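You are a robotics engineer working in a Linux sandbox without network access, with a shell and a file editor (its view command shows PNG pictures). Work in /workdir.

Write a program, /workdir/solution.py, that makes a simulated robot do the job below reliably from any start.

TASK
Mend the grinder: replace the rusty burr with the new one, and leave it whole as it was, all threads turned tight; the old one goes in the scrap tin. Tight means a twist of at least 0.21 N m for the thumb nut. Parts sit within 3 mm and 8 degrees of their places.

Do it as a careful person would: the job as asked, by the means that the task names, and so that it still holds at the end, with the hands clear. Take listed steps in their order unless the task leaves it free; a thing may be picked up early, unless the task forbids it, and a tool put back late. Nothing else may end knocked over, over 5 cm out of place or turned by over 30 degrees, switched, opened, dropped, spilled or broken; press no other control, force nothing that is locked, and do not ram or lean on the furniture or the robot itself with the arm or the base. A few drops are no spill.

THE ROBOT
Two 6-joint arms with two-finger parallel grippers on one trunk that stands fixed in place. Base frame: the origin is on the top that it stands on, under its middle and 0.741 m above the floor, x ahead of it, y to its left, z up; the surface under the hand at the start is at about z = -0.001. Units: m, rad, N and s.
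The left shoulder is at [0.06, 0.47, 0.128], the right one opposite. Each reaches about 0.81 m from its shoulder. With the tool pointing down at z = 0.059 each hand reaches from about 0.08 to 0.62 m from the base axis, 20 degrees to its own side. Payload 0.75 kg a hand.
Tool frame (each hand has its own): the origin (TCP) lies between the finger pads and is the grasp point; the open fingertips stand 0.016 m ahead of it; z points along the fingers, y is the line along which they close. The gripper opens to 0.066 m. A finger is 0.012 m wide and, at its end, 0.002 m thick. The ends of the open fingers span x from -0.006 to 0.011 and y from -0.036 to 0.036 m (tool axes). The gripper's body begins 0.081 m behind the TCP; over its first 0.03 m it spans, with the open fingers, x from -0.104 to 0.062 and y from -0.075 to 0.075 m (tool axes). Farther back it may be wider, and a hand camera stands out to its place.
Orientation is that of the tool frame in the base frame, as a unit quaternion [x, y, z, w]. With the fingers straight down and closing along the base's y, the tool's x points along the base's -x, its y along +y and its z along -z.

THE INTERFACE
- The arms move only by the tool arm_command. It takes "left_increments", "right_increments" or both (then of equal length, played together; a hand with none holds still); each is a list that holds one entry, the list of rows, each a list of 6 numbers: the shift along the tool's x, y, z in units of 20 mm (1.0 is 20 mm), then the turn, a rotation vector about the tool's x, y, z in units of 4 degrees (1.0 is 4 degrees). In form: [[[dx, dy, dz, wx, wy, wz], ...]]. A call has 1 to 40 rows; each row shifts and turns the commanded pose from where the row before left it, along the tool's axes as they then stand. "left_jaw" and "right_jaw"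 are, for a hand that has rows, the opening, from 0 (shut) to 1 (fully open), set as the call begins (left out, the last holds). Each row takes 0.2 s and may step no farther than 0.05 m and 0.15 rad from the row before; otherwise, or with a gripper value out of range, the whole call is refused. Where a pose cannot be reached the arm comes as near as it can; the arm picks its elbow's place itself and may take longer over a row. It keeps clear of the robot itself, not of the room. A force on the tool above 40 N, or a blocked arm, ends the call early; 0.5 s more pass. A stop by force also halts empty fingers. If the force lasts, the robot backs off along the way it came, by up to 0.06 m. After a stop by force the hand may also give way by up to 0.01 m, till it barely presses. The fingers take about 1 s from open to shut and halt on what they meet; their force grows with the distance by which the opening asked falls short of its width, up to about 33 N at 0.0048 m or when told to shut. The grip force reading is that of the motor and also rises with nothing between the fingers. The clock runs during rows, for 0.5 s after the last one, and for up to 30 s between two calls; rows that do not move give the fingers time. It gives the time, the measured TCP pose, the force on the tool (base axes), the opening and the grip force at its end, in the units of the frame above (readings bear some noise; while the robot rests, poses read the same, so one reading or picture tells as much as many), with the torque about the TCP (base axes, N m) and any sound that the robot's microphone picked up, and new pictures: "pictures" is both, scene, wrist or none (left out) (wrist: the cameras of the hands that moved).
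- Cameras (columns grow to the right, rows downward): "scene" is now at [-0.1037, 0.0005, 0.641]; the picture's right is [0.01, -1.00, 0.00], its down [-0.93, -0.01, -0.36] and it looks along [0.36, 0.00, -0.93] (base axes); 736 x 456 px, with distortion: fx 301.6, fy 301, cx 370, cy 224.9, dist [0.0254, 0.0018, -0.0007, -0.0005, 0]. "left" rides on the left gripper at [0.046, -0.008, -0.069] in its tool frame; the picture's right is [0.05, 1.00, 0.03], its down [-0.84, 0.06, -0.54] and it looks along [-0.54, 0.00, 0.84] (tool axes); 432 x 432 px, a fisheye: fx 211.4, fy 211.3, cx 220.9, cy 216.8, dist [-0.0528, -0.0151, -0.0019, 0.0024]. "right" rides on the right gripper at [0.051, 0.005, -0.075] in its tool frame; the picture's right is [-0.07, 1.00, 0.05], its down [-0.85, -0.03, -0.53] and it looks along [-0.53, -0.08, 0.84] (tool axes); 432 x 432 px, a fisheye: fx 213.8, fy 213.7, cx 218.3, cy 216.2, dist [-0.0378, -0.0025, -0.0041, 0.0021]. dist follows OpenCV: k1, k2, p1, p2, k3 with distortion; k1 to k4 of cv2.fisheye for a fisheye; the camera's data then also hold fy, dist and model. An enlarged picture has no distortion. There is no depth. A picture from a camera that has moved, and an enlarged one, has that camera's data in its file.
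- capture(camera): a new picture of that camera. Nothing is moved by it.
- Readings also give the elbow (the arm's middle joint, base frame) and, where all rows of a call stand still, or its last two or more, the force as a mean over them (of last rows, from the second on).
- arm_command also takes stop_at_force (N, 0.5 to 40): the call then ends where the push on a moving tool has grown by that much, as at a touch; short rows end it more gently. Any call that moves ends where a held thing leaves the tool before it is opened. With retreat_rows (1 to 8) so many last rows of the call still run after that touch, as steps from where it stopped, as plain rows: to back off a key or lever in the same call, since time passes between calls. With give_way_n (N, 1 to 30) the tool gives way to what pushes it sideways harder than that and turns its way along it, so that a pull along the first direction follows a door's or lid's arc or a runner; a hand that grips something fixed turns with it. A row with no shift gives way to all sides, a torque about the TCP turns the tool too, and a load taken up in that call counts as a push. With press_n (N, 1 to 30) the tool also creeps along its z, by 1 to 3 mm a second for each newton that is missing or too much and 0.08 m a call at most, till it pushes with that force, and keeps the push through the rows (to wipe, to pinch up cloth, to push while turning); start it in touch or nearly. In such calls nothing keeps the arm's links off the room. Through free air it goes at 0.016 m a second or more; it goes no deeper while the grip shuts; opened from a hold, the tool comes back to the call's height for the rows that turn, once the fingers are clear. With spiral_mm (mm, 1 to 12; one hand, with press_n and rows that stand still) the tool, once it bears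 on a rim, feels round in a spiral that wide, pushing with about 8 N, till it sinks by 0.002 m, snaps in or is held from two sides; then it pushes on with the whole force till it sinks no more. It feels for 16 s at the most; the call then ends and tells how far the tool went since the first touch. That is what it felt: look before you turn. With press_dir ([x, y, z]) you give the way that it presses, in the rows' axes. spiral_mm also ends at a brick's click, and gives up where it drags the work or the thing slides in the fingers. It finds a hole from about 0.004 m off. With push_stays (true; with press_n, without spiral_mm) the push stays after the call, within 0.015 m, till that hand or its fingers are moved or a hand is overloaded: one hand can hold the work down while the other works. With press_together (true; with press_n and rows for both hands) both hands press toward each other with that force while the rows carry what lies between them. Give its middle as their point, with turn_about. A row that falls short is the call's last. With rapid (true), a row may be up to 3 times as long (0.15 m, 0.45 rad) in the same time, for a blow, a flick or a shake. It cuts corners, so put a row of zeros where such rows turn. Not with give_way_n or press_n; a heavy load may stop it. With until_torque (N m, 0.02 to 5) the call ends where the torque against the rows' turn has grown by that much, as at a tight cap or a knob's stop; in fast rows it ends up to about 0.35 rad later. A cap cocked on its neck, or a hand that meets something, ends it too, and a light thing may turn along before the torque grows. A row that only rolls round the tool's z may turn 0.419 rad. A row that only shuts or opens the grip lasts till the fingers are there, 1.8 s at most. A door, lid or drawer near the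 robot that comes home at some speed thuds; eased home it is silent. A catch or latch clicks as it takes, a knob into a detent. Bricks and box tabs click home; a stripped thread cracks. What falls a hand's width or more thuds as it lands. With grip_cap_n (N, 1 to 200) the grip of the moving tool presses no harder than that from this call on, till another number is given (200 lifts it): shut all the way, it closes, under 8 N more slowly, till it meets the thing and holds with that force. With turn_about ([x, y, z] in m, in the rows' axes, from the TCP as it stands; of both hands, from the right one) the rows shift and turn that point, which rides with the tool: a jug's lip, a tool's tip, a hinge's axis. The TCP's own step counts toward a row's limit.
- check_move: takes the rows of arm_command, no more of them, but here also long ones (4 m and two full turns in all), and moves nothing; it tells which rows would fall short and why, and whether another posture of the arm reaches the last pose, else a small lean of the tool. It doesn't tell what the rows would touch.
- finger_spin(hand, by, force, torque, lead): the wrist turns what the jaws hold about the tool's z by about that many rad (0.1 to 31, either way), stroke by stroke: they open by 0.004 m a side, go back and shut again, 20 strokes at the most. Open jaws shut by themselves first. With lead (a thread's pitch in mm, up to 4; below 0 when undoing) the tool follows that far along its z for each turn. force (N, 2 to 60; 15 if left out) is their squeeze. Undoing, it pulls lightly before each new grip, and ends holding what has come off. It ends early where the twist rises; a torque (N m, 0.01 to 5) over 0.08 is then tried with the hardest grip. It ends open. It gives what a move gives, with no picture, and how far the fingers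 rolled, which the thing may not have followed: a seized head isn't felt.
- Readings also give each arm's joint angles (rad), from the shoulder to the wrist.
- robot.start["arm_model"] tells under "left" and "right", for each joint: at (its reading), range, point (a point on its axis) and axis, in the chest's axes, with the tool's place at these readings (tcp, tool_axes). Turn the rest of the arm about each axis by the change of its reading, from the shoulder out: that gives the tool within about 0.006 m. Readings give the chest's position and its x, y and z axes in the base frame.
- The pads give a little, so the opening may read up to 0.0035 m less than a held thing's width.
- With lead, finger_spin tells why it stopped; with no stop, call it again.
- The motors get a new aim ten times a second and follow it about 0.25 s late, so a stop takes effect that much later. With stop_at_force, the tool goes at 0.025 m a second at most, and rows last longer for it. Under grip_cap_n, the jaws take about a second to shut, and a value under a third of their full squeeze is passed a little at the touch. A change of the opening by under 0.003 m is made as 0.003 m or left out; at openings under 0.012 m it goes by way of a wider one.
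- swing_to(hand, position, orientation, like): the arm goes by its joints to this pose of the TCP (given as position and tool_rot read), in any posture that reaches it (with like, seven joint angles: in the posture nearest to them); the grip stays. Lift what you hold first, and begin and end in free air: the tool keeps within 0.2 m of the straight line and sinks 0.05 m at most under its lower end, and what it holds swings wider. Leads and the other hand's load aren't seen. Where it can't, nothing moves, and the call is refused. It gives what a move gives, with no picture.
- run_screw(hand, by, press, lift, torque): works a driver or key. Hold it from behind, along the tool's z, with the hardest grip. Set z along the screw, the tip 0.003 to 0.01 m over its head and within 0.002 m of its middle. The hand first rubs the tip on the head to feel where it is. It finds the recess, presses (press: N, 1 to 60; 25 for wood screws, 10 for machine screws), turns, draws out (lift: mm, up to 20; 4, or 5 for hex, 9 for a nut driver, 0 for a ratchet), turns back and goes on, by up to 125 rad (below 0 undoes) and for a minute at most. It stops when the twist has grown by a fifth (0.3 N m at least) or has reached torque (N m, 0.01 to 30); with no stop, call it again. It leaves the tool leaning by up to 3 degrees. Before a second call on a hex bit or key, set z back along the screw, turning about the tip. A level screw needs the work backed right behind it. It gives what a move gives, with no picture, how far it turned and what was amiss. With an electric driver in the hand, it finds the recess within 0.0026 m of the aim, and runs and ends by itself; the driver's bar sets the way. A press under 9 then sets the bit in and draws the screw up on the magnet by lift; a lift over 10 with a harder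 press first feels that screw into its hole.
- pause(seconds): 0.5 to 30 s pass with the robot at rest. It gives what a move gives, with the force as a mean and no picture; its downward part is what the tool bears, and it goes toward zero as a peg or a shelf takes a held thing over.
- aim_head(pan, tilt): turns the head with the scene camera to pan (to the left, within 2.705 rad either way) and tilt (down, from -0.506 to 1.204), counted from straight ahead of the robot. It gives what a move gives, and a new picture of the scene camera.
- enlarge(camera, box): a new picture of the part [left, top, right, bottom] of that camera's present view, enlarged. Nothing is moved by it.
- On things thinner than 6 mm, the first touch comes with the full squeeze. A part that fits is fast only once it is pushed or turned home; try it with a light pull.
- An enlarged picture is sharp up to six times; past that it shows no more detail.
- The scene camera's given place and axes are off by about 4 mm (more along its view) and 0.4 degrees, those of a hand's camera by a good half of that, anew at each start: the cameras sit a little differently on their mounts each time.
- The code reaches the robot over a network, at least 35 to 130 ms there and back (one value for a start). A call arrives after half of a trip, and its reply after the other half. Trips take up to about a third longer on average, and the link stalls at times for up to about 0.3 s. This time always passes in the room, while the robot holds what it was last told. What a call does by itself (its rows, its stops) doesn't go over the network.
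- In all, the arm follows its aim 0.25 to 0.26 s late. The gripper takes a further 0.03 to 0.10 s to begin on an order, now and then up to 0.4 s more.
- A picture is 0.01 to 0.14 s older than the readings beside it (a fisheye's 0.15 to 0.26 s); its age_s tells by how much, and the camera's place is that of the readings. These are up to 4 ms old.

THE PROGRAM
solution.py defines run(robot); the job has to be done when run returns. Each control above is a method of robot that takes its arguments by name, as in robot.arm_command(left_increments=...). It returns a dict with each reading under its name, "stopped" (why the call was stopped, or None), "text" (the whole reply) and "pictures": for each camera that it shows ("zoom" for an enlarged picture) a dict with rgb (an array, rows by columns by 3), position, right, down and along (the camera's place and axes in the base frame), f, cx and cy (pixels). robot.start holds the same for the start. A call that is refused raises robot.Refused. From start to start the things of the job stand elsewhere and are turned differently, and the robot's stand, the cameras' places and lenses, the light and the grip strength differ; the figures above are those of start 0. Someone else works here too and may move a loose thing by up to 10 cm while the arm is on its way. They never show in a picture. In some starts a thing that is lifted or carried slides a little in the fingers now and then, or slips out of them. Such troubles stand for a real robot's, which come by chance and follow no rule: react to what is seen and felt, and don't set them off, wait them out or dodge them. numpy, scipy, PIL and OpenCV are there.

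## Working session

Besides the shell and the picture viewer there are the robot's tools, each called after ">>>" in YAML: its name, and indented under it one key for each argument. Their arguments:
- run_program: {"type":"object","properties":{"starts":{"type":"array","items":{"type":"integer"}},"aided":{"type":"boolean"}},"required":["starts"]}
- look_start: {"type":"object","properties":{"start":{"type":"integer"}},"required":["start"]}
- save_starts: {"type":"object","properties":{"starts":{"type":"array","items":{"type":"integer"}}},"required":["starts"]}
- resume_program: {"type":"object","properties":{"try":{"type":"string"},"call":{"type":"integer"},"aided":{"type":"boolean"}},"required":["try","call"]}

Start 0 reads:
t: 0.0
left_position: [0.3041, 0.1808, 0.3307]
left_tool_rot: [0.002, 1.0, 0.006, -0.004]
left_ft_force: [-0.8, 0.0, -0.3]
left_ft_torque: [0.0, -0.06, 0.02]
left_grip_width: 0.066
left_grip_force: 0.0
left_joint angles: [0.869, 0.154, 0.0, 1.025, 0.0, 1.979, 0.866]
left_elbow: [0.1271, 0.3901, 0.4148]
right_position: [0.3001, -0.4704, 0.3242]
right_tool_rot: [-0.001, 1.0, -0.001, -0.007]
right_ft_force: [0.6, 0.1, -0.4]
right_ft_torque: [-0.01, -0.02, -0.01]
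right_grip_width: 0.066
right_grip_force: 0.0
right_joint angles: [0.0, -0.333, 0.0, 1.59, -0.002, 1.901, -0.003]
right_elbow: [0.0179, -0.47, 0.431]
chest position: [0.0001, 0.0002, 0.128]
chest axes: [[1.0, 0.0, 0.0], [0.0, 1.0, 0.0], [0.0, 0.0, 1.0]]
head pan, tilt: [0.009, 1.201]
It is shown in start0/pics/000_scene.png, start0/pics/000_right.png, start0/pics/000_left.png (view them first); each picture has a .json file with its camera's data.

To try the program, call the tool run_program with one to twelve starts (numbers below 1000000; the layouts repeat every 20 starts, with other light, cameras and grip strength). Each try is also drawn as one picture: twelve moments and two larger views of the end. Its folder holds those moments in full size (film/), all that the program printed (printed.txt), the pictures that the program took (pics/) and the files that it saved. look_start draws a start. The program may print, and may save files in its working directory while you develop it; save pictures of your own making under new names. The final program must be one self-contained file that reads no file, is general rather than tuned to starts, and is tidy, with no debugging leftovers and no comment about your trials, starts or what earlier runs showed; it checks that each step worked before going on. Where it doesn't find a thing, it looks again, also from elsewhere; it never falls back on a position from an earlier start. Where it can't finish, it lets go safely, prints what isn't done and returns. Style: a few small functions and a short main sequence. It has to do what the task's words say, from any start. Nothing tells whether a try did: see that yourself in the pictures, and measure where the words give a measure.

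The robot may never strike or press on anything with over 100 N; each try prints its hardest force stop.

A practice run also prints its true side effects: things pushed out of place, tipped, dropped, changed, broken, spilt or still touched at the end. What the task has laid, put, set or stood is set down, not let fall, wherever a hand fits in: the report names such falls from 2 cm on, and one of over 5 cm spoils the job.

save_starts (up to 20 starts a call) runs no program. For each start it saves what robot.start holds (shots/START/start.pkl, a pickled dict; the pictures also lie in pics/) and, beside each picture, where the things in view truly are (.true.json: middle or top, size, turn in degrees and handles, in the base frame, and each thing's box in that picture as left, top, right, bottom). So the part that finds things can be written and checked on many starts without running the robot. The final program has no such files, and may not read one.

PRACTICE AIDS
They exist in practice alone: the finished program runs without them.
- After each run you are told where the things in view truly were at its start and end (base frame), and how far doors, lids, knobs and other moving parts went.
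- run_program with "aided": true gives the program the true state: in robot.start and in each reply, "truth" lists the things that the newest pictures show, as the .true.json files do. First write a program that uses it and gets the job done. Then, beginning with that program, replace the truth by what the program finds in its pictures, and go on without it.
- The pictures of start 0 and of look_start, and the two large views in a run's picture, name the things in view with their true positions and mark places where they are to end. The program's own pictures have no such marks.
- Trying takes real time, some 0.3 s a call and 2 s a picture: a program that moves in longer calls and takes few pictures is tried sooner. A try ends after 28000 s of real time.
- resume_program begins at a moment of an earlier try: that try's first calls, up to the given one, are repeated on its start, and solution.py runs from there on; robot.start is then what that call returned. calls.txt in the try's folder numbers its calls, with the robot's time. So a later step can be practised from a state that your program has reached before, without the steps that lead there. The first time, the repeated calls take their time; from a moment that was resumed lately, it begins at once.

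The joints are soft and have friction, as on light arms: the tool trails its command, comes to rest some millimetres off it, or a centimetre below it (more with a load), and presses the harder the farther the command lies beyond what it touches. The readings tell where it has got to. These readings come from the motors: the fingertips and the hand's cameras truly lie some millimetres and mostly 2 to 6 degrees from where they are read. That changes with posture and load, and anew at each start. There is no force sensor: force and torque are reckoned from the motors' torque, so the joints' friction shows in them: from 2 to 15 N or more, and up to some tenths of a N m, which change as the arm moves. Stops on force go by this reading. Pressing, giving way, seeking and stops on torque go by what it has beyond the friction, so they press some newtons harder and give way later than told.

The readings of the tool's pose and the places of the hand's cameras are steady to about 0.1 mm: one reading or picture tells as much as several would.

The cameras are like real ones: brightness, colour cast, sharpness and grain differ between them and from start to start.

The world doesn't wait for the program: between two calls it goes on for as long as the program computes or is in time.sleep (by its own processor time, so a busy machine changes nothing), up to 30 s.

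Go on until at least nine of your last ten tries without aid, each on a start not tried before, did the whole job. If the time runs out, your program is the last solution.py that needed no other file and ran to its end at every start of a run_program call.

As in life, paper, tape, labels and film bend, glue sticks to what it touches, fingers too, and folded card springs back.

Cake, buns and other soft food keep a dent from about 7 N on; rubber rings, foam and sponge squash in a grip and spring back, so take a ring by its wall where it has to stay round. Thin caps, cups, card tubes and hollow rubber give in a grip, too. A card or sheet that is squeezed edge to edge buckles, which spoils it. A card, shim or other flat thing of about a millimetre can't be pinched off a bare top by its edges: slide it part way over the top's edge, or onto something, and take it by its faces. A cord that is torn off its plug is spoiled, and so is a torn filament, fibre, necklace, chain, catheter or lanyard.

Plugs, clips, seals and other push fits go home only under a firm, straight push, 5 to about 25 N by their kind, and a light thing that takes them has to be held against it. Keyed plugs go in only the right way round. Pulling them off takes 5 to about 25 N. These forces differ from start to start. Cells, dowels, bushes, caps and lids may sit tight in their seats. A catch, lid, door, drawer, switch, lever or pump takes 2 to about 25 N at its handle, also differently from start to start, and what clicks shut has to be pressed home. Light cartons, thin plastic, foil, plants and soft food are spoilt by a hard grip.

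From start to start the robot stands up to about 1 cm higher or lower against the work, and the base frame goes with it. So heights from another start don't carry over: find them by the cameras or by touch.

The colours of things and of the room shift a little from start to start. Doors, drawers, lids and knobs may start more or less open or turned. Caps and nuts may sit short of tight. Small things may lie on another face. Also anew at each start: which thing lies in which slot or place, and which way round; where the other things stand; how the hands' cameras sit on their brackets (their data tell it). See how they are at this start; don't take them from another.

```bash
cd /workdir; ls -laR . | head -50; for f in start0/pics/*.json; do echo $f; cat $f; echo; done; nproc; free -g; python3 -c "import cv2, scipy, numpy; print(cv2.__version__, scipy.__version__, numpy.__version__)"
```

```text
.:
total 16
drwxr-xr-x  4 agent agent 4096 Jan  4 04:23 .
drwxr-xr-x 22 root  root  4096 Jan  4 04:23 ..
drwxr-xr-x  2 agent agent 4096 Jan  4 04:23 pics
drwxr-xr-x  3 agent agent 4096 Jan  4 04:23 start0

./pics:
total 8
drwxr-xr-x 2 agent agent 4096 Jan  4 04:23 .
drwxr-xr-x 4 agent agent 4096 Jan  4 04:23 ..

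./start0:
total 12
drwxr-xr-x 3 agent agent 4096 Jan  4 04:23 .
drwxr-xr-x 4 agent agent 4096 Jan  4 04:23 ..
drwxr-xr-x 2 agent agent 4096 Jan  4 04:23 pics

./start0/pics:
total 1004
drwxr-xr-x 2 agent agent   4096 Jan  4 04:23 .
drwxr-xr-x 3 agent agent   4096 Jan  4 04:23 ..
-rw-r--r-- 1 agent agent    273 Jan  1  1970 000_left.json
-rw-r--r-- 1 agent agent 270493 Jan  1  1970 000_left.png
-rw-r--r-- 1 agent agent    279 Jan  1  1970 000_right.json
-rw-r--r-- 1 agent agent 276467 Jan  1  1970 000_right.png
-rw-r--r-- 1 agent agent    272 Jan  1  1970 000_scene.json
-rw-r--r-- 1 agent agent 453280 Jan  1  1970 000_scene.png
start0/pics/000_left.json
{"position": [0.258, 0.1728, 0.4], "right": [-0.0487, 0.9986, -0.0217], "down": [0.8452, 0.0528, 0.5318], "along": [0.5322, 0.0076, -0.8466], "f": 211.4, "cx": 220.9, "cy": 216.8, "fy": 211.3, "dist": [-0.0528, -0.0151, -0.0019, 0.0024], "model": "fisheye", "age_s": 0.257}
start0/pics/000_right.json
{"position": [0.2508, -0.4657, 0.3999], "right": [0.0626, 0.9964, -0.0575], "down": [0.8527, -0.0234, 0.5218], "along": [0.5186, -0.0817, -0.8511], "f": 213.8, "cx": 218.3, "cy": 216.2, "fy": 213.7, "dist": [-0.0378, -0.0025, -0.0041, 0.0021], "model": "fisheye", "age_s": 0.217}
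start0/pics/000_scene.json
{"position": [-0.1037, 0.0005, 0.641], "right": [0.0092, -1.0, 0.0], "down": [-0.932, -0.0086, -0.3624], "along": [0.3623, 0.0033, -0.932], "f": 301.6, "cx": 370.0, "cy": 224.9, "fy": 301.0, "dist": [0.0254, 0.0018, -0.0007, -0.0005, 0], "model": "radial", "age_s": 0.041}
2
               total        used        free      shared  buff/cache   available
Mem:               3           0           3           0           0           3
Swap:              0           0           0
4.12.0 1.16.1 2.3.5
```

View /workdir/start0/pics/000_scene.png

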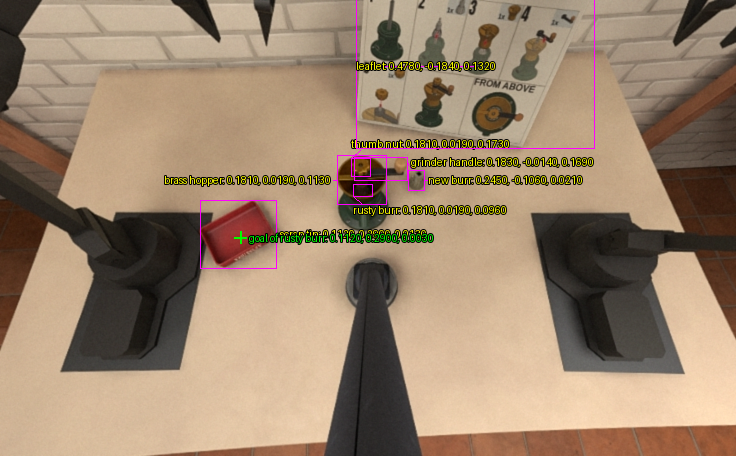

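View /workdir/start0/pics/000_left.png

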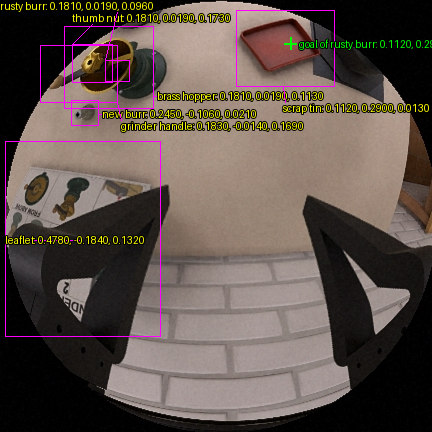

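View /workdir/start0/pics/000_right.png

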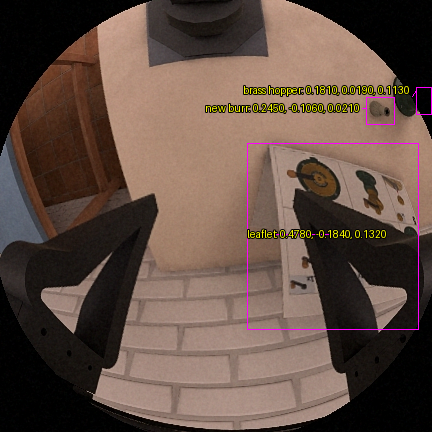

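>>> save_starts:
  starts: [0,1,2,3,4,5,6,7,8,9,10,11,12,13,14,15,16,17,18,19]

```text
shots/0: start.pkl, pics/000_scene.true.json, pics/000_right.true.json, pics/000_left.true.json
shots/1: start.pkl, pics/000_scene.true.json, pics/000_right.true.json, pics/000_left.true.json
shots/2: start.pkl, pics/000_scene.true.json, pics/000_right.true.json, pics/000_left.true.json
shots/3: start.pkl, pics/000_scene.true.json, pics/000_right.true.json, pics/000_left.true.json
shots/4: start.pkl, pics/000_scene.true.json, pics/000_right.true.json, pics/000_left.true.json
shots/5: start.pkl, pics/000_scene.true.json, pics/000_right.true.json, pics/000_left.true.json
shots/6: start.pkl, pics/000_scene.true.json, pics/000_right.true.json, pics/000_left.true.json
shots/7: start.pkl, pics/000_scene.true.json, pics/000_right.true.json, pics/000_left.true.json
shots/8: start.pkl, pics/000_scene.true.json, pics/000_right.true.json, pics/000_left.true.json
shots/9: start.pkl, pics/000_scene.true.json, pics/000_right.true.json, pics/000_left.true.json
shots/10: start.pkl, pics/000_scene.true.json, pics/000_right.true.json, pics/000_left.true.json
shots/11: start.pkl, pics/000_scene.true.json, pics/000_right.true.json, pics/000_left.true.json
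shots/12: start.pkl, pics/000_scene.true.json, pics/000_right.true.json, pics/000_left.true.json
shots/13: start.pkl, pics/000_scene.true.json, pics/000_right.true.json, pics/000_left.true.json
shots/14: start.pkl, pics/000_scene.true.json, pics/000_right.true.json, pics/000_left.true.json
shots/15: start.pkl, pics/000_scene.true.json, pics/000_right.true.json, pics/000_left.true.json
shots/16: start.pkl, pics/000_scene.true.json, pics/000_right.true.json, pics/000_left.true.json
shots/17: start.pkl, pics/000_scene.true.json, pics/000_right.true.json, pics/000_left.true.json
shots/18: start.pkl, pics/000_scene.true.json, pics/000_right.true.json, pics/000_left.true.json
shots/19: start.pkl, pics/000_scene.true.json, pics/000_right.true.json, pics/000_left.true.json
```

```bash
cd /workdir; cat > solution.py <<'EOF'
import numpy as np, pickle
from PIL import Image
def run(robot):
    s = robot.start
    for k,v in s.items():
        if k!='pictures': print(k, v)
    print([m for m in dir(robot) if not m.startswith('_')])
    r = robot.enlarge(camera='scene', box=[320,140,440,240])
    print(r.keys()); print(r['text'])
    print({k:(v if k!='rgb' else v.shape) for k,v in r['pictures']['zoom'].items()})
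    r = robot.enlarge(camera='scene', box=[190,190,290,280])
    r = robot.aim_head(pan=-0.3, tilt=0.8)
    print(r['text'])
    r = robot.enlarge(camera='scene', box=[250,70,520,290])
    r = robot.enlarge(camera='left', box=[40,20,170,130])
EOF
```

```text
(no output)
```

>>> run_program:
  starts: [0]
  aided: true

```text
start 0: the program ran to its end; ended at 2 s after 5 calls; force stops 0; side effects: none; picture: runs/002_start0/film.png
truly, at the start (base frame, m): new burr middle [0.245, -0.106, 0.021], turned -53.0 degrees; brass hopper middle [0.181, 0.019, 0.113], turned -87.0 degrees; grinder handle middle [0.183, -0.014, 0.169], turned -87.0 degrees; thumb nut middle [0.181, 0.019, 0.173], turned 83.0 degrees; rusty burr middle [0.181, 0.019, 0.096], turned -87.0 degrees; scrap tin top [0.112, 0.29, 0.003], turned -56.0 degrees; scrap tin middle [0.112, 0.29, 0.013], turned -56.0 degrees; leaflet middle [0.478, -0.184, 0.132], turned -101.0 degrees
truly, at the end (base frame, m): new burr middle [0.245, -0.106, 0.021], turned -53.0 degrees; brass hopper middle [0.181, 0.019, 0.113], turned -87.0 degrees; grinder handle middle [0.183, -0.014, 0.169], turned -87.0 degrees; thumb nut middle [0.181, 0.019, 0.173], turned 83.0 degrees; rusty burr middle [0.181, 0.019, 0.096], turned -87.0 degrees; scrap tin top [0.112, 0.29, 0.003], turned -56.0 degrees; scrap tin middle [0.112, 0.29, 0.013], turned -56.0 degrees; leaflet middle [0.478, -0.184, 0.132], turned -101.0 degrees
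3.05433, 3.05433]], 'point': [[0.06, 0.47, -0.048], [0.06, 0.47, 0.0], [0.06, 0.47, 0.0], [0.1274, 0.3901, 0.2875], [0.2465, 0.2489, 0.3641], [0.3061, 0.1783, 0.4024], [0.305, 0.1796, 0.2977]], 'axis': [[0.0, 0.0, -1.0], [0.7643, 0.6448, 0.0], [0.0, 0.0, 0.0], [0.7643, 0.6448, 0.0], [-0.5956, 0.706, -0.3832], [0.7643, 0.6449, 0.0001], [0.0102, -0.0123, 0.9999]], 'slides': [False, False, False, False, False, False, False], 'tcp': [0.3041, 0.1808, 0.2027], 'tool_axes': [[-1.0, 0.0028, 0.0095], [0.0029, 0.9999, 0.0122], [-0.0094, 0.0122, -0.9999]]}, 'right': {'at': [-0.00035, -0.33406, 0.0, 1.58965, -0.00244, 1.90136, -0.00279], 'range': [[-3.05433, 3.05433], [-1.81514, 1.22173], [0.0, 0.0], [0.03491, 3.10669], [-3.05433, 3.05433], [-1.8326, 2.19911], [-3.05433, 3.05433]], 'point': [[0.06, -0.47, -0.048], [0.06, -0.47, 0.0], [0.06, -0.47, 0.0], [0.0179, -0.47, 0.303], [0.208, -0.4701, 0.365], [0.3031, -0.4701, 0.396], [0.3015, -0.4703, 0.2912]], 'axis': [[0.0, 0.0, 1.0], [0.0004, 1.0, 0.0], [0.0, 0.0, 0.0], [0.0004, 1.0, 0.0], [0.9507, -0.0004, 0.31], [0.0011, 1.0, -0.0023], [-0.0155, -0.0023, -0.9999]], 'slides': [False, False, False, False, False, False, False], 'tcp': [0.3001, -0.4706, 0.1962], 'tool_axes': [[-0.9999, -0.0009, 0.0147], [-0.0009, 1.0, -0.0023], [-0.0147, -0.0023, -0.9999]]}}
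['Refused', 'start']
dict_keys(['stopped', 'text', '4.54 times; it has an f, cx and cy of its own', 'truth', 'pictures'])
4.54 times; it has an f, cx and cy of its own
{'position': array([-1.037e-01,  5.000e-04,  6.410e-01]), 'right': array([ 0.0092, -1.    ,  0.    ]), 'down': array([-0.932 , -0.0086, -0.3624]), 'along': array([ 0.3623,  0.0033, -0.932 ]), 'f': 1370.2, 'cx': 322.5, 'cy': 385.6, 'age_s': 0.048, 'rgb': (454, 736, 3)}
t: 1.4
left_position: [0.3039, 0.1806, 0.3307]
left_tool_rot: [0.002, 1.0, 0.006, -0.005]
left_ft_force: [1.6, -1.8, 2.0]
left_ft_torque: [0.04, 0.15, -0.02]
left_grip_width: 0.066
left_grip_force: 0.1
left_joint angles: [0.869, 0.154, 0.0, 1.025, 0.002, 1.979, 0.866]
left_elbow: [0.1271, 0.3901, 0.4148]
right_position: [0.3001, -0.4704, 0.3243]
right_tool_rot: [-0.001, 1.0, -0.001, -0.007]
right_ft_force: [-2.0, 0.3, -1.8]
right_ft_torque: [0.01, -0.21, 0.03]
right_grip_width: 0.066
right_grip_force: 0.1
right_joint angles: [0.0, -0.333, 0.0, 1.59, -0.002, 1.901, -0.003]
right_elbow: [0.0179, -0.47, 0.431]
chest position: [0.0001, 0.0002, 0.128]
chest axes: [[1.0, 0.0, 0.0], [0.0, 1.0, 0.0], [0.0, 0.0, 1.0]]
head pan, tilt: [-0.298, 0.801]
```

```bash
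cd /workdir; ls -R runs | head -50; cat runs/002_start0/printed.txt | cut -c1-2500; cat runs/002_start0/calls.txt; cat shots/0/pics/000_scene.true.json
```

```text
runs:
002_start0

runs/002_start0:
calls.txt
film
film.png
pics
printed.txt
solution.py

runs/002_start0/film:
00_0s.png
01_0s.png
02_0s.png
03_1s.png
04_1s.png
05_1s.png
06_1s.png
07_1s.png
08_1s.png
09_2s.png
10_2s.png
11_2s.png

runs/002_start0/pics:
000_left.json
000_left.png
000_right.json
000_right.png
000_scene.json
000_scene.png
001_zoom.json
001_zoom.png
002_zoom.json
002_zoom.png
003_scene.json
003_scene.png
004_zoom.json
004_zoom.png
005_zoom.json
005_zoom.png
stopped None
text t: 0.0
left_position: [0.3041, 0.1808, 0.3307]
left_tool_rot: [0.002, 1.0, 0.006, -0.004]
left_ft_force: [-0.8, 0.0, -0.3]
left_ft_torque: [0.0, -0.06, 0.02]
left_grip_width: 0.066
left_grip_force: 0.0
left_joint angles: [0.869, 0.154, 0.0, 1.025, 0.0, 1.979, 0.866]
left_elbow: [0.1271, 0.3901, 0.4148]
right_position: [0.3001, -0.4704, 0.3242]
right_tool_rot: [-0.001, 1.0, -0.001, -0.007]
right_ft_force: [0.6, 0.1, -0.4]
right_ft_torque: [-0.01, -0.02, -0.01]
right_grip_width: 0.066
right_grip_force: 0.0
right_joint angles: [0.0, -0.333, 0.0, 1.59, -0.002, 1.901, -0.003]
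right_elbow: [0.0179, -0.47, 0.431]
chest position: [0.0001, 0.0002, 0.128]
chest axes: [[1.0, 0.0, 0.0], [0.0, 1.0, 0.0], [0.0, 0.0, 1.0]]
head pan, tilt: [0.009, 1.201]
t 0.0
left_position [0.3041, 0.1808, 0.3307]
left_tool_rot [0.002, 1.0, 0.006, -0.004]
left_ft_force [-0.8, 0.0, -0.3]
left_ft_torque [0.0, -0.06, 0.02]
left_grip_width 0.066
left_grip_force 0.0
left_joint angles [0.869, 0.154, 0.0, 1.025, 0.0, 1.979, 0.866]
left_elbow [0.1271, 0.3901, 0.4148]
right_position [0.3001, -0.4704, 0.3242]
right_tool_rot [-0.001, 1.0, -0.001, -0.007]
right_ft_force [0.6, 0.1, -0.4]
right_ft_torque [-0.01, -0.02, -0.01]
right_grip_width 0.066
right_grip_force 0.0
right_joint angles [0.0, -0.333, 0.0, 1.59, -0.002, 1.901, -0.003]
right_elbow [0.0179, -0.47, 0.431]
chest position [0.0001, 0.0002, 0.128]
chest axes [[1.0, 0.0, 0.0], [0.0, 1.0, 0.0], [0.0, 0.0, 1.0]]
head pan, tilt [0.009, 1.201]
truth [{'name': 'new burr', 'centre': [0.245, -0.106, 0.021], 'size': [0.038, 0.038, 0.044], 'yaw': -53.0, 'tilt': 0, 'foot_top_z': [-0.001, 0.043]}, {'name': 'brass hopper', 'centre': [0.181, 0.019, 0.113], 'size': [0.092, 0.092, 0.078], 'yaw': -87.0, 'tilt': 0, 'foot_top_z': [0.074, 0.152]}, {'name': 'grinder handle', 'centre': [0.183, -0.014, 0.169], 'size': [0.095, 0.028, 0.036], 'yaw': -87.0, 'tilt': 1, 'foot_top_z': [0.15, 0.189]}, {'name': 'thumb nut', 'centre': [0.181, 0.019, 0.173], 'size': [0.031, 0.031, 0.017], 'yaw': 83.0, 'tilt': 0, 'foot_top_z': [0.165, 0.182]}, {'name': 'rusty burr', 'centre': [0.181, 0.019, 0.096], 'size': [0.038, 0.038, 0.044], 'yaw': -87.0, 'tilt': 0, 'foot_top_z': [0.074, 0.118]}, {'name': 'scrap tin', 'top': [0.112, 0.29, 0.003], 'size': [0.12, 0.09], 'yaw': -56.0}, {'name': 'scrap tin', 'centre': [0.112, 0.29, 0.013], 'size': [0.13, 0.1, 0.028], 'yaw':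 -56.0, 'tilt': 0, 'foot_top_z': [-0.001, 0.027]}, {'name': 'leaflet', 'centre': [0.478, -0.184, 0.132], 'size': [0.42, 0.193, 0.265], 'yaw': -101.0, 'tilt': 0, 'foot_top_z': [-0.001, 0.264]}]
arm_model {'left': {'at': [0.87005, 0.15272, 0.00017, 1.02468, -0.00017, 1.9799, 0.86638], 'range': [[-3.05433, 3.05433], [-1.81514, 1.22173], [0.0, 0.0], [0.03491, 3.10669], [-3.05433, 3.05433], [-1.8326, 2.19911], [-3.05433, 3.05433]], 'point': [[0.06, 0.47, -0.048], [0.06, 0.47, 0.0], [0.06, 0.47, 0.0], [0.1274, 0.3901, 0.2875], [0.2465, 0.2489, 0.3641], [0.3061, 0.1783, 0.4024], [0.305, 0.1796, 0.2977]], 'axis': [[0.0, 0.0, -1.0], [0.7643, 0.6448, 0.0], [0.0, 0.0, 0.0], [0.7643, 0.6448, 0.0], [-0.5956, 0.706, -0.3832], [0.7643, 0.6449, 0.0001], [0.0102, -0.0123, 0.9999]], 'slides': [False, False, False, False, False, False, False], 'tcp': [0.3041, 0.1808, 0.2027], 'tool_axes': [[-1.0, 0.0028, 0.0095], [0.0029, 0.9999, 0.0122], [-0.0094, 0.0122, -0.9999]]}, 'right': {'at': [-0.00035, -0.33406, 0.0, 1.58965, -0.00244, 1.90136, -0.00279], 'range': [[-3.05433, 3.05433], [-1.81514, 1.22173], [0.0, 0.0], [0.03491, 3.10669], [-3.05433, 3.05433], [-1.8326, 2.19911], [-3.05433, 3.05433]], 'point': [[0.06, -0.47, -0.048], [0.06, -0.47, 0.0], [0.06, -0.47, 0.0], [0.0179, -0.47, 0.303], [0.208, -0.4701, 0.365], [0.3031, -0.4701, 0.396], [0.3015, -0.4703, 0.2912]], 'axis': [[0.0, 0.0, 1.0], [0.0004, 1.0, 0.0], [0.0, 0.0, 0.0], [0.0004, 1.0, 0.0], [0.9507, -0.0004, 0.31], [0.0011, 1.0, -0.0023], [-0.0155, -0.0023, -0.9999]], 'slides': [False, False, False, False, False, False, False], 'tcp': [0.3001, -0.4706, 0.1962], 'tool_axes': [[-0.9999, -0.0009, 0.0147], [-0.0009, 1.0, -0.0023], [-0.0147, -0.0023, -0.9999]]}}
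['Refused', 'start']
dict_keys(['stopped', 'text', '4.54 times; it has an f, cx and cy of its own', 'truth', 'pictures'])
4.54 times; it has an f, cx and cy of its own
{'position': array([-1.037e-01,  5.000e-04,  6.410e-01]), 'right': array([ 0.0092, -1.    ,  0.    ]), 'down': array([-0.932 , -0.0086, -0.3624]), 'along': array([ 0.3623,  0.0033, -0.932 ]), 'f': 1370.2, 'cx': 322.5, 'cy': 385.6, 'age_s': 0.048, 'rgb': (454, 736, 3)}
t: 1.4
left_position: [0.3039, 0.1806, 0.3307]
left_tool_rot: [0.002, 1.0, 0.006, -0.005]
left_ft_force: [1.6, -1.8, 2.0]
left_ft_torque: [0.04, 0.15, -0.02]
left_grip_width: 0.066
left_grip_force: 0.1
left_joint angles: [0.869, 0.154, 0.0, 1.025, 0.002, 1.979, 0.866]
left_elbow: [0.1271, 0.3901, 0.4148]
right_position: [0.3001, -0.4704, 0.3243]
right_tool_rot: [-0.001, 1.0, -0.001, -0.007]
right_ft_force: [-2.0, 0.3, -1.8]
right_ft_torque: [0.01, -0.21, 0.03]
right_grip_width: 0.066
right_grip_force: 0.1
right_joint angles: [0.0, -0.333, 0.0, 1.59, -0.002, 1.901, -0.003]
right_elbow: [0.0179, -0.47, 0.431]
chest position: [0.0001, 0.0002, 0.128]
chest axes: [[1.0, 0.0, 0.0], [0.0, 1.0, 0.0], [0.0, 0.0, 1.0]]
head pan, tilt: [-0.298, 0.801]
1 0.0 s enlarge
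2 0.1 s enlarge
3 1.4 s aim_head
4 1.5 s enlarge
5 1.7 s enlarge
{"time_s": 0.0, "things": [{"name": "new burr", "centre": [0.245, -0.106, 0.021], "size": [0.038, 0.038, 0.044], "yaw": -53.0, "tilt": 0, "foot_top_z": [-0.001, 0.043], "box": [408, 170, 424, 190]}, {"name": "brass hopper", "centre": [0.181, 0.019, 0.113], "size": [0.092, 0.092, 0.078], "yaw": -87.0, "tilt": 0, "foot_top_z": [0.074, 0.152], "box": [337, 155, 386, 204]}, {"name": "grinder handle", "centre": [0.183, -0.014, 0.169], "size": [0.095, 0.028, 0.036], "yaw": -87.0, "tilt": 1, "foot_top_z": [0.15, 0.189], "box": [354, 157, 407, 180]}, {"name": "thumb nut", "centre": [0.181, 0.019, 0.173], "size": [0.031, 0.031, 0.017], "yaw": 83.0, "tilt": 0, "foot_top_z": [0.165, 0.182], "box": [351, 158, 370, 176]}, {"name": "rusty burr", "centre": [0.181, 0.019, 0.096], "size": [0.038, 0.038, 0.044], "yaw": -87.0, "tilt": 0, "foot_top_z": [0.074, 0.118], "box": [353, 184, 372, 196]}, {"name": "scrap tin", "top": [0.112, 0.29, 0.003], "size": [0.12, 0.09], "yaw": -56.0}, {"name": "scrap tin", "centre": [0.112, 0.29, 0.013], "size": [0.13, 0.1, 0.028], "yaw": -56.0, "tilt": 0, "foot_top_z": [-0.001, 0.027], "box": [200, 200, 276, 268]}, {"name": "leaflet", "centre": [0.478, -0.184, 0.132], "size": [0.42, 0.193, 0.265], "yaw": -101.0, "tilt": 0, "foot_top_z": [-0.001, 0.264], "box": [356, -12, 594, 148]}]}
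```

View /workdir/runs/002_start0/film.png

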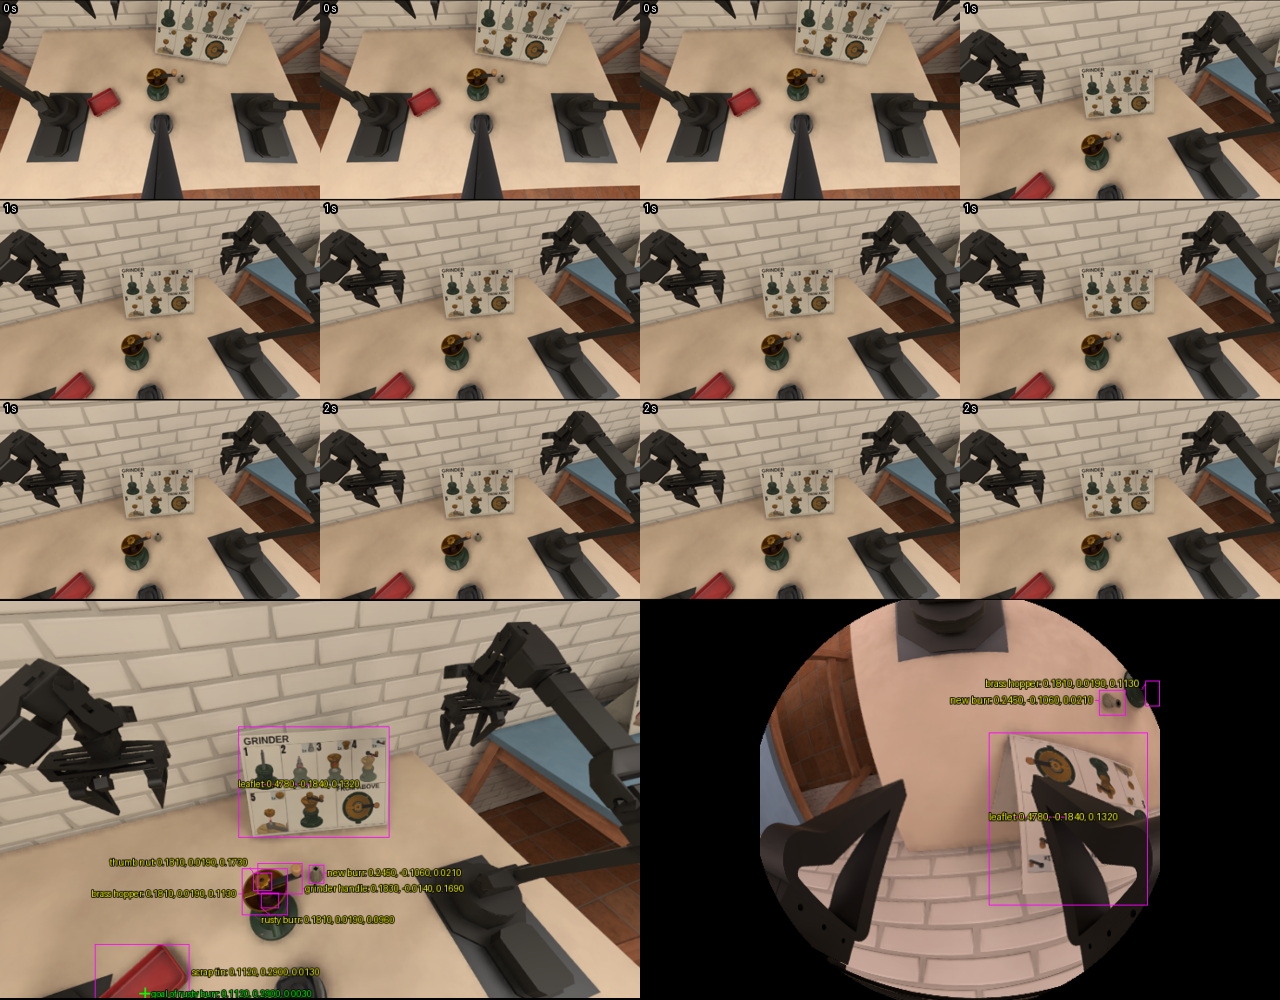

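View /workdir/runs/002_start0/pics/001_zoom.png

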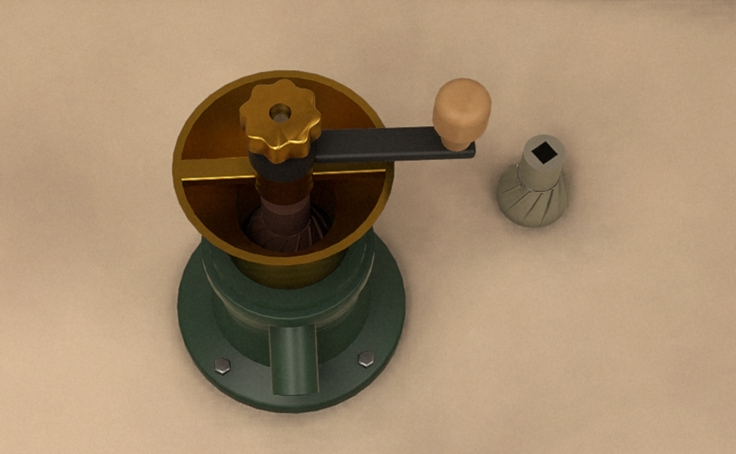

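View /workdir/runs/002_start0/pics/004_zoom.png

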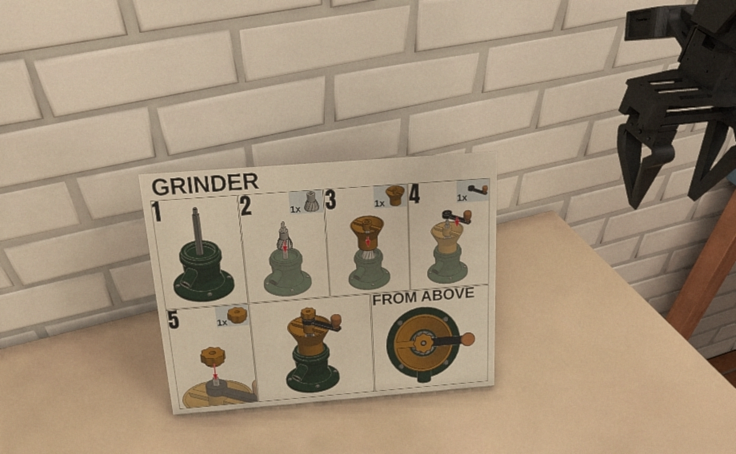

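View /workdir/runs/002_start0/pics/005_zoom.png

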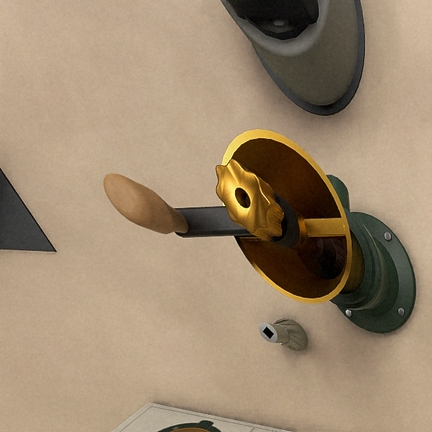

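```bash
cd /workdir; cat > solution.py <<'EOF'
import numpy as np, pickle
from PIL import Image
def run(robot):
    r = robot.aim_head(pan=-0.3, tilt=0.8)
    # leaflet px = 250+ x*0.484-ish
    for b in ([283,160,383,220],[355,152,455,212],[283,215,383,275],[350,208,450,270]):
        r = robot.enlarge(camera='scene', box=b)
EOF
python3 - <<'EOF'
import pickle, numpy as np
from PIL import Image
ims=[]
for s in range(20):
    d=pickle.load(open(f'shots/{s}/start.pkl','rb'))
    import json
    t=json.load(open(f'shots/{s}/pics/000_scene.true.json'))['things']
    print(s, d['left_position'], d['right_position'], d['head pan, tilt'])
    for x in t:
        if 'centre' in x: print('   ',x['name'],x['centre'],x['size'],x['yaw'],x['tilt'],x['foot_top_z'])
    ims.append(d['pictures']['scene']['rgb'][0:340,130:610])
M=np.vstack([np.hstack(ims[i*4:i*4+4]) for i in range(5)])
Image.fromarray(M).save('pics/all.png')
EOF
```

```text
0 [0.3041, 0.1808, 0.3307] [0.3001, -0.4704, 0.3242] [0.009, 1.201]
    new burr [0.245, -0.106, 0.021] [0.038, 0.038, 0.044] -53.0 0 [-0.001, 0.043]
    brass hopper [0.181, 0.019, 0.113] [0.092, 0.092, 0.078] -87.0 0 [0.074, 0.152]
    grinder handle [0.183, -0.014, 0.169] [0.095, 0.028, 0.036] -87.0 1 [0.15, 0.189]
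    thumb nut [0.181, 0.019, 0.173] [0.031, 0.031, 0.017] 83.0 0 [0.165, 0.182]
    rusty burr [0.181, 0.019, 0.096] [0.038, 0.038, 0.044] -87.0 0 [0.074, 0.118]
    scrap tin [0.112, 0.29, 0.013] [0.13, 0.1, 0.028] -56.0 0 [-0.001, 0.027]
    leaflet [0.478, -0.184, 0.132] [0.42, 0.193, 0.265] -101.0 0 [-0.001, 0.264]
1 [0.3006, 0.4704, 0.3568] [0.2686, -0.321, 0.3609] [0.171, 1.19]
    new burr [0.084, -0.23, 0.022] [0.038, 0.038, 0.044] 156.0 0 [0.0, 0.044]
    brass hopper [0.172, -0.098, 0.114] [0.092, 0.092, 0.078] -90.0 0 [0.075, 0.153]
    grinder handle [0.172, -0.132, 0.17] [0.095, 0.028, 0.036] -90.0 2 [0.15, 0.19]
    thumb nut [0.172, -0.098, 0.174] [0.031, 0.031, 0.017] 143.0 0 [0.166, 0.183]
    rusty burr [0.172, -0.098, 0.097] [0.038, 0.038, 0.044] -90.0 0 [0.075, 0.119]
    leaflet [0.401, -0.227, 0.133] [0.42, 0.193, 0.265] -95.0 0 [0.0, 0.265]
2 [0.3008, 0.4699, 0.3486] [0.29, -0.3022, 0.3523] [0.185, 1.201]
    new burr [0.142, -0.187, 0.021] [0.038, 0.038, 0.044] 61.0 0 [-0.001, 0.043]
    brass hopper [0.168, -0.074, 0.113] [0.092, 0.092, 0.078] -89.0 0 [0.074, 0.152]
    grinder handle [0.168, -0.107, 0.17] [0.095, 0.028, 0.036] -89.0 0 [0.152, 0.188]
    thumb nut [0.168, -0.074, 0.172] [0.031, 0.031, 0.017] -89.0 0 [0.164, 0.181]
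    rusty burr [0.168, -0.074, 0.096] [0.038, 0.038, 0.044] -89.0 0 [0.074, 0.118]
    leaflet [0.468, -0.273, 0.131] [0.42, 0.193, 0.265] -93.0 0 [-0.001, 0.264]
3 [0.3003, 0.4697, 0.3245] [0.3071, -0.2833, 0.3298] [-0.206, 1.201]
    new burr [0.193, -0.205, 0.02] [0.038, 0.038, 0.044] 174.0 0 [-0.002, 0.042]
    brass hopper [0.229, -0.115, 0.112] [0.092, 0.092, 0.078] -84.0 0 [0.073, 0.151]
    grinder handle [0.232, -0.149, 0.168] [0.095, 0.028, 0.036] -84.0 3 [0.147, 0.189]
    thumb nut [0.229, -0.115, 0.173] [0.031, 0.031, 0.017] -70.0 0 [0.164, 0.181]
    rusty burr [0.229, -0.115, 0.095] [0.038, 0.038, 0.044] -84.0 0 [0.073, 0.117]
    leaflet [0.493, -0.244, 0.131] [0.42, 0.193, 0.265] -96.0 0 [-0.002, 0.263]
    scrap tin [0.197, 0.171, 0.012] [0.13, 0.1, 0.028] -71.0 0 [-0.002, 0.026]
4 [0.3007, 0.4697, 0.3281] [0.2946, -0.1957, 0.3317] [0.281, 1.141]
    new burr [0.135, -0.167, 0.022] [0.038, 0.038, 0.044] 141.0 0 [0.0, 0.044]
    brass hopper [0.216, -0.067, 0.114] [0.092, 0.092, 0.078] -84.0 0 [0.075, 0.153]
    grinder handle [0.219, -0.101, 0.171] [0.095, 0.028, 0.036] -84.0 0 [0.153, 0.189]
    thumb nut [0.216, -0.067, 0.173] [0.031, 0.031, 0.017] -84.0 0 [0.165, 0.182]
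    rusty burr [0.216, -0.067, 0.097] [0.038, 0.038, 0.044] -84.0 0 [0.075, 0.119]
    leaflet [0.442, -0.202, 0.132] [0.42, 0.193, 0.265] -79.0 0 [0.0, 0.265]
    scrap tin [0.303, 0.194, 0.014] [0.13, 0.1, 0.028] -121.0 0 [0.0, 0.028]
5 [0.3001, 0.4704, 0.3243] [0.2997, -0.2915, 0.3276] [-0.091, 1.11]
    new burr [0.24, -0.139, 0.018] [0.038, 0.038, 0.044] -174.0 0 [-0.004, 0.04]
    brass hopper [0.18, -0.082, 0.11] [0.092, 0.092, 0.078] -89.0 0 [0.071, 0.149]
    grinder handle [0.18, -0.116, 0.167] [0.095, 0.028, 0.036] -89.0 0 [0.149, 0.185]
    thumb nut [0.18, -0.082, 0.169] [0.031, 0.031, 0.017] -89.0 0 [0.161, 0.178]
    rusty burr [0.18, -0.082, 0.093] [0.038, 0.038, 0.044] -89.0 0 [0.071, 0.115]
    leaflet [0.479, -0.264, 0.128] [0.42, 0.193, 0.265] -90.0 0 [-0.004, 0.261]
6 [0.2694, 0.1037, 0.3295] [0.3078, -0.1724, 0.3294] [0.035, 1.0]
    new burr [0.298, -0.115, 0.02] [0.038, 0.038, 0.044] -39.0 0 [-0.002, 0.042]
    brass hopper [0.376, -0.045, 0.112] [0.092, 0.092, 0.078] -95.0 0 [0.073, 0.151]
    grinder handle [0.373, -0.079, 0.167] [0.095, 0.028, 0.036] -95.0 5 [0.145, 0.189]
    thumb nut [0.376, -0.045, 0.174] [0.031, 0.031, 0.017] 126.0 0 [0.165, 0.182]
    rusty burr [0.376, -0.045, 0.095] [0.038, 0.038, 0.044] -95.0 0 [0.073, 0.117]
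    scrap tin [0.35, 0.134, 0.012] [0.13, 0.1, 0.028] -91.0 0 [-0.002, 0.026]
7 [0.3004, 0.4701, 0.3391] [0.3013, -0.1844, 0.3443] [0.171, 1.134]
    new burr [0.223, -0.089, 0.013] [0.038, 0.038, 0.044] -138.0 0 [-0.009, 0.035]
    brass hopper [0.331, -0.108, 0.105] [0.092, 0.092, 0.078] -86.0 0 [0.066, 0.144]
    grinder handle [0.333, -0.142, 0.16] [0.095, 0.028, 0.036] -86.0 5 [0.137, 0.182]
    thumb nut [0.331, -0.108, 0.166] [0.031, 0.031, 0.017] 179.0 0 [0.158, 0.175]
    rusty burr [0.331, -0.108, 0.088] [0.038, 0.038, 0.044] -86.0 0 [0.066, 0.11]
    leaflet [0.544, -0.388, 0.123] [0.42, 0.193, 0.265] -98.0 0 [-0.009, 0.256]
8 [0.2747, 0.0895, 0.3304] [0.3019, -0.1836, 0.3306] [0.169, 1.019]
    new burr [0.368, -0.135, 0.021] [0.038, 0.038, 0.044] 65.0 0 [-0.001, 0.043]
    brass hopper [0.332, -0.012, 0.113] [0.092, 0.092, 0.078] -84.0 0 [0.074, 0.152]
    grinder handle [0.336, -0.046, 0.169] [0.095, 0.028, 0.036] -84.0 2 [0.149, 0.189]
    thumb nut [0.332, -0.012, 0.173] [0.031, 0.031, 0.017] 174.0 0 [0.165, 0.182]
    rusty burr [0.332, -0.012, 0.096] [0.038, 0.038, 0.044] -84.0 0 [0.074, 0.118]
    scrap tin [0.179, 0.14, 0.013] [0.13, 0.1, 0.028] -60.0 0 [-0.001, 0.027]
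    leaflet [0.616, -0.14, 0.132] [0.42, 0.193, 0.265] -73.0 0 [-0.001, 0.264]
9 [0.3006, 0.4695, 0.324] [0.2887, -0.2038, 0.3283] [-0.244, 0.812]
    new burr [0.248, -0.194, 0.019] [0.038, 0.038, 0.044] -35.0 0 [-0.003, 0.041]
    brass hopper [0.323, -0.072, 0.111] [0.092, 0.092, 0.078] -95.0 0 [0.072, 0.15]
    grinder handle [0.32, -0.105, 0.168] [0.095, 0.028, 0.036] -95.0 0 [0.149, 0.186]
    thumb nut [0.323, -0.072, 0.17] [0.031, 0.031, 0.017] -95.0 0 [0.161, 0.178]
    rusty burr [0.323, -0.072, 0.094] [0.038, 0.038, 0.044] -95.0 0 [0.072, 0.116]
    leaflet [0.504, -0.321, 0.129] [0.42, 0.193, 0.265] -86.0 0 [-0.003, 0.262]
    scrap tin [0.315, 0.206, 0.011] [0.13, 0.1, 0.028] -121.0 0 [-0.003, 0.025]
10 [0.3003, 0.4696, 0.3262] [0.2811, -0.214, 0.3305] [-0.091, 1.201]
    new burr [0.149, -0.279, 0.02] [0.038, 0.038, 0.044] 21.0 0 [-0.002, 0.042]
    brass hopper [0.172, -0.039, 0.112] [0.092, 0.092, 0.078] -91.0 0 [0.073, 0.151]
    grinder handle [0.172, -0.074, 0.167] [0.095, 0.028, 0.036] -91.0 6 [0.145, 0.19]
    thumb nut [0.172, -0.039, 0.174] [0.031, 0.031, 0.017] -135.0 0 [0.166, 0.183]
    rusty burr [0.172, -0.039, 0.095] [0.038, 0.038, 0.044] -91.0 0 [0.073, 0.117]
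    leaflet [0.389, -0.281, 0.131] [0.42, 0.193, 0.265] -95.0 0 [-0.002, 0.264]
11 [0.275, 0.0888, 0.3212] [0.2641, -0.1166, 0.3213] [0.426, 1.019]
    new burr [0.302, -0.113, 0.012] [0.038, 0.038, 0.044] -128.0 0 [-0.01, 0.034]
    brass hopper [0.303, -0.006, 0.104] [0.092, 0.092, 0.078] -93.0 0 [0.065, 0.143]
    grinder handle [0.302, -0.04, 0.16] [0.095, 0.028, 0.036] -93.0 4 [0.139, 0.181]
    thumb nut [0.303, -0.006, 0.165] [0.031, 0.031, 0.017] -14.0 0 [0.157, 0.174]
    rusty burr [0.303, -0.006, 0.087] [0.038, 0.038, 0.044] -93.0 0 [0.065, 0.109]
    scrap tin [0.194, 0.128, 0.004] [0.13, 0.1, 0.028] -75.0 0 [-0.01, 0.018]
    leaflet [0.604, -0.211, 0.123] [0.42, 0.193, 0.265] -95.0 0 [-0.01, 0.256]
12 [0.2796, 0.0727, 0.321] [0.2613, -0.1227, 0.3212] [-0.12, 1.201]
    new burr [0.068, -0.196, 0.012] [0.038, 0.038, 0.044] 13.0 0 [-0.01, 0.034]
    brass hopper [0.149, 0.002, 0.104] [0.092, 0.092, 0.078] -87.0 0 [0.065, 0.143]
    grinder handle [0.15, -0.031, 0.161] [0.095, 0.028, 0.036] -87.0 0 [0.143, 0.179]
    thumb nut [0.149, 0.002, 0.164] [0.031, 0.031, 0.017] -87.0 0 [0.155, 0.172]
    rusty burr [0.149, 0.002, 0.087] [0.038, 0.038, 0.044] -87.0 0 [0.065, 0.109]
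    scrap tin [0.183, 0.158, 0.004] [0.13, 0.1, 0.028] -96.0 0 [-0.01, 0.018]
    leaflet [0.434, -0.321, 0.123] [0.42, 0.193, 0.265] -98.0 0 [-0.01, 0.256]
13 [0.2722, 0.0974, 0.3296] [0.2752, -0.0878, 0.3304] [0.475, 1.201]
    new burr [0.036, -0.104, 0.021] [0.038, 0.038, 0.044] 175.0 0 [-0.001, 0.043]
    brass hopper [0.214, 0.006, 0.113] [0.092, 0.092, 0.078] -92.0 0 [0.074, 0.152]
    grinder handle [0.213, -0.028, 0.17] [0.095, 0.028, 0.036] -92.0 0 [0.152, 0.188]
    thumb nut [0.214, 0.006, 0.172] [0.031, 0.031, 0.017] -92.0 0 [0.164, 0.181]
    rusty burr [0.214, 0.006, 0.096] [0.038, 0.038, 0.044] -92.0 0 [0.074, 0.118]
    scrap tin [0.232, 0.164, 0.013] [0.13, 0.1, 0.028] -122.0 0 [-0.001, 0.027]
    leaflet [0.537, -0.196, 0.131] [0.42, 0.193, 0.265] -94.0 0 [-0.001, 0.264]
14 [0.3006, 0.47, 0.3246] [0.3167, -0.448, 0.326] [-0.295, 1.201]
    new burr [0.143, -0.249, 0.016] [0.038, 0.038, 0.044] -13.0 0 [-0.006, 0.038]
    brass hopper [0.162, -0.098, 0.108] [0.092, 0.092, 0.078] -85.0 0 [0.069, 0.147]
    grinder handle [0.164, -0.131, 0.165] [0.095, 0.028, 0.036] -85.0 0 [0.147, 0.183]
    thumb nut [0.162, -0.098, 0.167] [0.031, 0.031, 0.017] -85.0 0 [0.159, 0.176]
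    rusty burr [0.162, -0.098, 0.091] [0.038, 0.038, 0.044] -85.0 0 [0.069, 0.113]
    leaflet [0.439, -0.213, 0.126] [0.42, 0.193, 0.265] -102.0 0 [-0.006, 0.259]
15 [0.2679, 0.1074, 0.3265] [0.3053, -0.1782, 0.3271] [-0.264, 1.105]
    new burr [0.103, -0.165, 0.018] [0.038, 0.038, 0.044] 84.0 0 [-0.004, 0.04]
    brass hopper [0.169, -0.015, 0.11] [0.092, 0.092, 0.078] -95.0 0 [0.071, 0.149]
    grinder handle [0.167, -0.049, 0.165] [0.095, 0.028, 0.036] -95.0 4 [0.144, 0.186]
    thumb nut [0.169, -0.015, 0.171] [0.031, 0.031, 0.017] -28.0 0 [0.162, 0.179]
    rusty burr [0.169, -0.015, 0.093] [0.038, 0.038, 0.044] -95.0 0 [0.071, 0.115]
    leaflet [0.388, -0.177, 0.128] [0.42, 0.193, 0.265] -101.0 0 [-0.004, 0.261]
    scrap tin [0.302, 0.177, 0.01] [0.13, 0.1, 0.028] -49.0 0 [-0.004, 0.024]
16 [0.2671, 0.1103, 0.3275] [0.2611, -0.1214, 0.3274] [0.148, 0.96]
    new burr [0.335, -0.169, 0.018] [0.038, 0.038, 0.044] -132.0 0 [-0.004, 0.04]
    brass hopper [0.379, -0.031, 0.11] [0.092, 0.092, 0.078] -92.0 0 [0.071, 0.149]
    grinder handle [0.378, -0.066, 0.165] [0.095, 0.028, 0.036] -92.0 6 [0.142, 0.188]
    thumb nut [0.379, -0.031, 0.172] [0.031, 0.031, 0.017] -160.0 0 [0.163, 0.18]
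    rusty burr [0.379, -0.031, 0.093] [0.038, 0.038, 0.044] -92.0 0 [0.071, 0.115]
    scrap tin [0.291, 0.19, 0.01] [0.13, 0.1, 0.028] -92.0 0 [-0.004, 0.024]
17 [0.2855, 0.2087, 0.3317] [0.3004, -0.4698, 0.3249] [0.721, 1.169]
    new burr [0.08, -0.076, 0.022] [0.038, 0.038, 0.044] -77.0 0 [0.0, 0.044]
    brass hopper [0.147, 0.036, 0.114] [0.092, 0.092, 0.078] -83.0 0 [0.075, 0.153]
    grinder handle [0.15, 0.003, 0.171] [0.095, 0.028, 0.036] -83.0 0 [0.153, 0.189]
    thumb nut [0.147, 0.036, 0.173] [0.031, 0.031, 0.017] -83.0 0 [0.165, 0.182]
    rusty burr [0.147, 0.036, 0.097] [0.038, 0.038, 0.044] -83.0 0 [0.075, 0.119]
    leaflet [0.375, -0.223, 0.132] [0.42, 0.193, 0.265] -83.0 0 [0.0, 0.265]
    scrap tin [0.111, 0.21, 0.014] [0.13, 0.1, 0.028] -82.0 0 [0.0, 0.028]
18 [0.3004, 0.4696, 0.3249] [0.3053, -0.1773, 0.33] [0.346, 1.159]
    new burr [0.412, -0.168, 0.021] [0.038, 0.038, 0.044] 45.0 0 [-0.001, 0.043]
    brass hopper [0.348, -0.03, 0.113] [0.092, 0.092, 0.078] -86.0 0 [0.074, 0.152]
    grinder handle [0.35, -0.064, 0.17] [0.095, 0.028, 0.036] -86.0 0 [0.152, 0.188]
    thumb nut [0.348, -0.03, 0.172] [0.031, 0.031, 0.017] -86.0 0 [0.164, 0.181]
    rusty burr [0.348, -0.03, 0.096] [0.038, 0.038, 0.044] -86.0 0 [0.074, 0.118]
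    leaflet [0.578, -0.178, 0.131] [0.42, 0.193, 0.265] -95.0 0 [-0.001, 0.264]
19 [0.2748, 0.0886, 0.3243] [0.2923, -0.1992, 0.3245] [0.091, 1.044]
    new burr [0.252, -0.204, 0.015] [0.038, 0.038, 0.044] 130.0 0 [-0.007, 0.037]
    brass hopper [0.344, -0.056, 0.107] [0.092, 0.092, 0.078] -95.0 0 [0.068, 0.146]
    grinder handle [0.341, -0.091, 0.162] [0.095, 0.028, 0.036] -95.0 6 [0.139, 0.184]
    thumb nut [0.344, -0.056, 0.169] [0.031, 0.031, 0.017] -165.0 0 [0.16, 0.177]
    rusty burr [0.344, -0.056, 0.09] [0.038, 0.038, 0.044] -95.0 0 [0.068, 0.112]
    leaflet [0.516, -0.315, 0.126] [0.42, 0.193, 0.265] -87.0 0 [-0.007, 0.258]
    scrap tin [0.233, 0.223, 0.007] [0.13, 0.1, 0.028] -131.0 0 [-0.007, 0.021]
```

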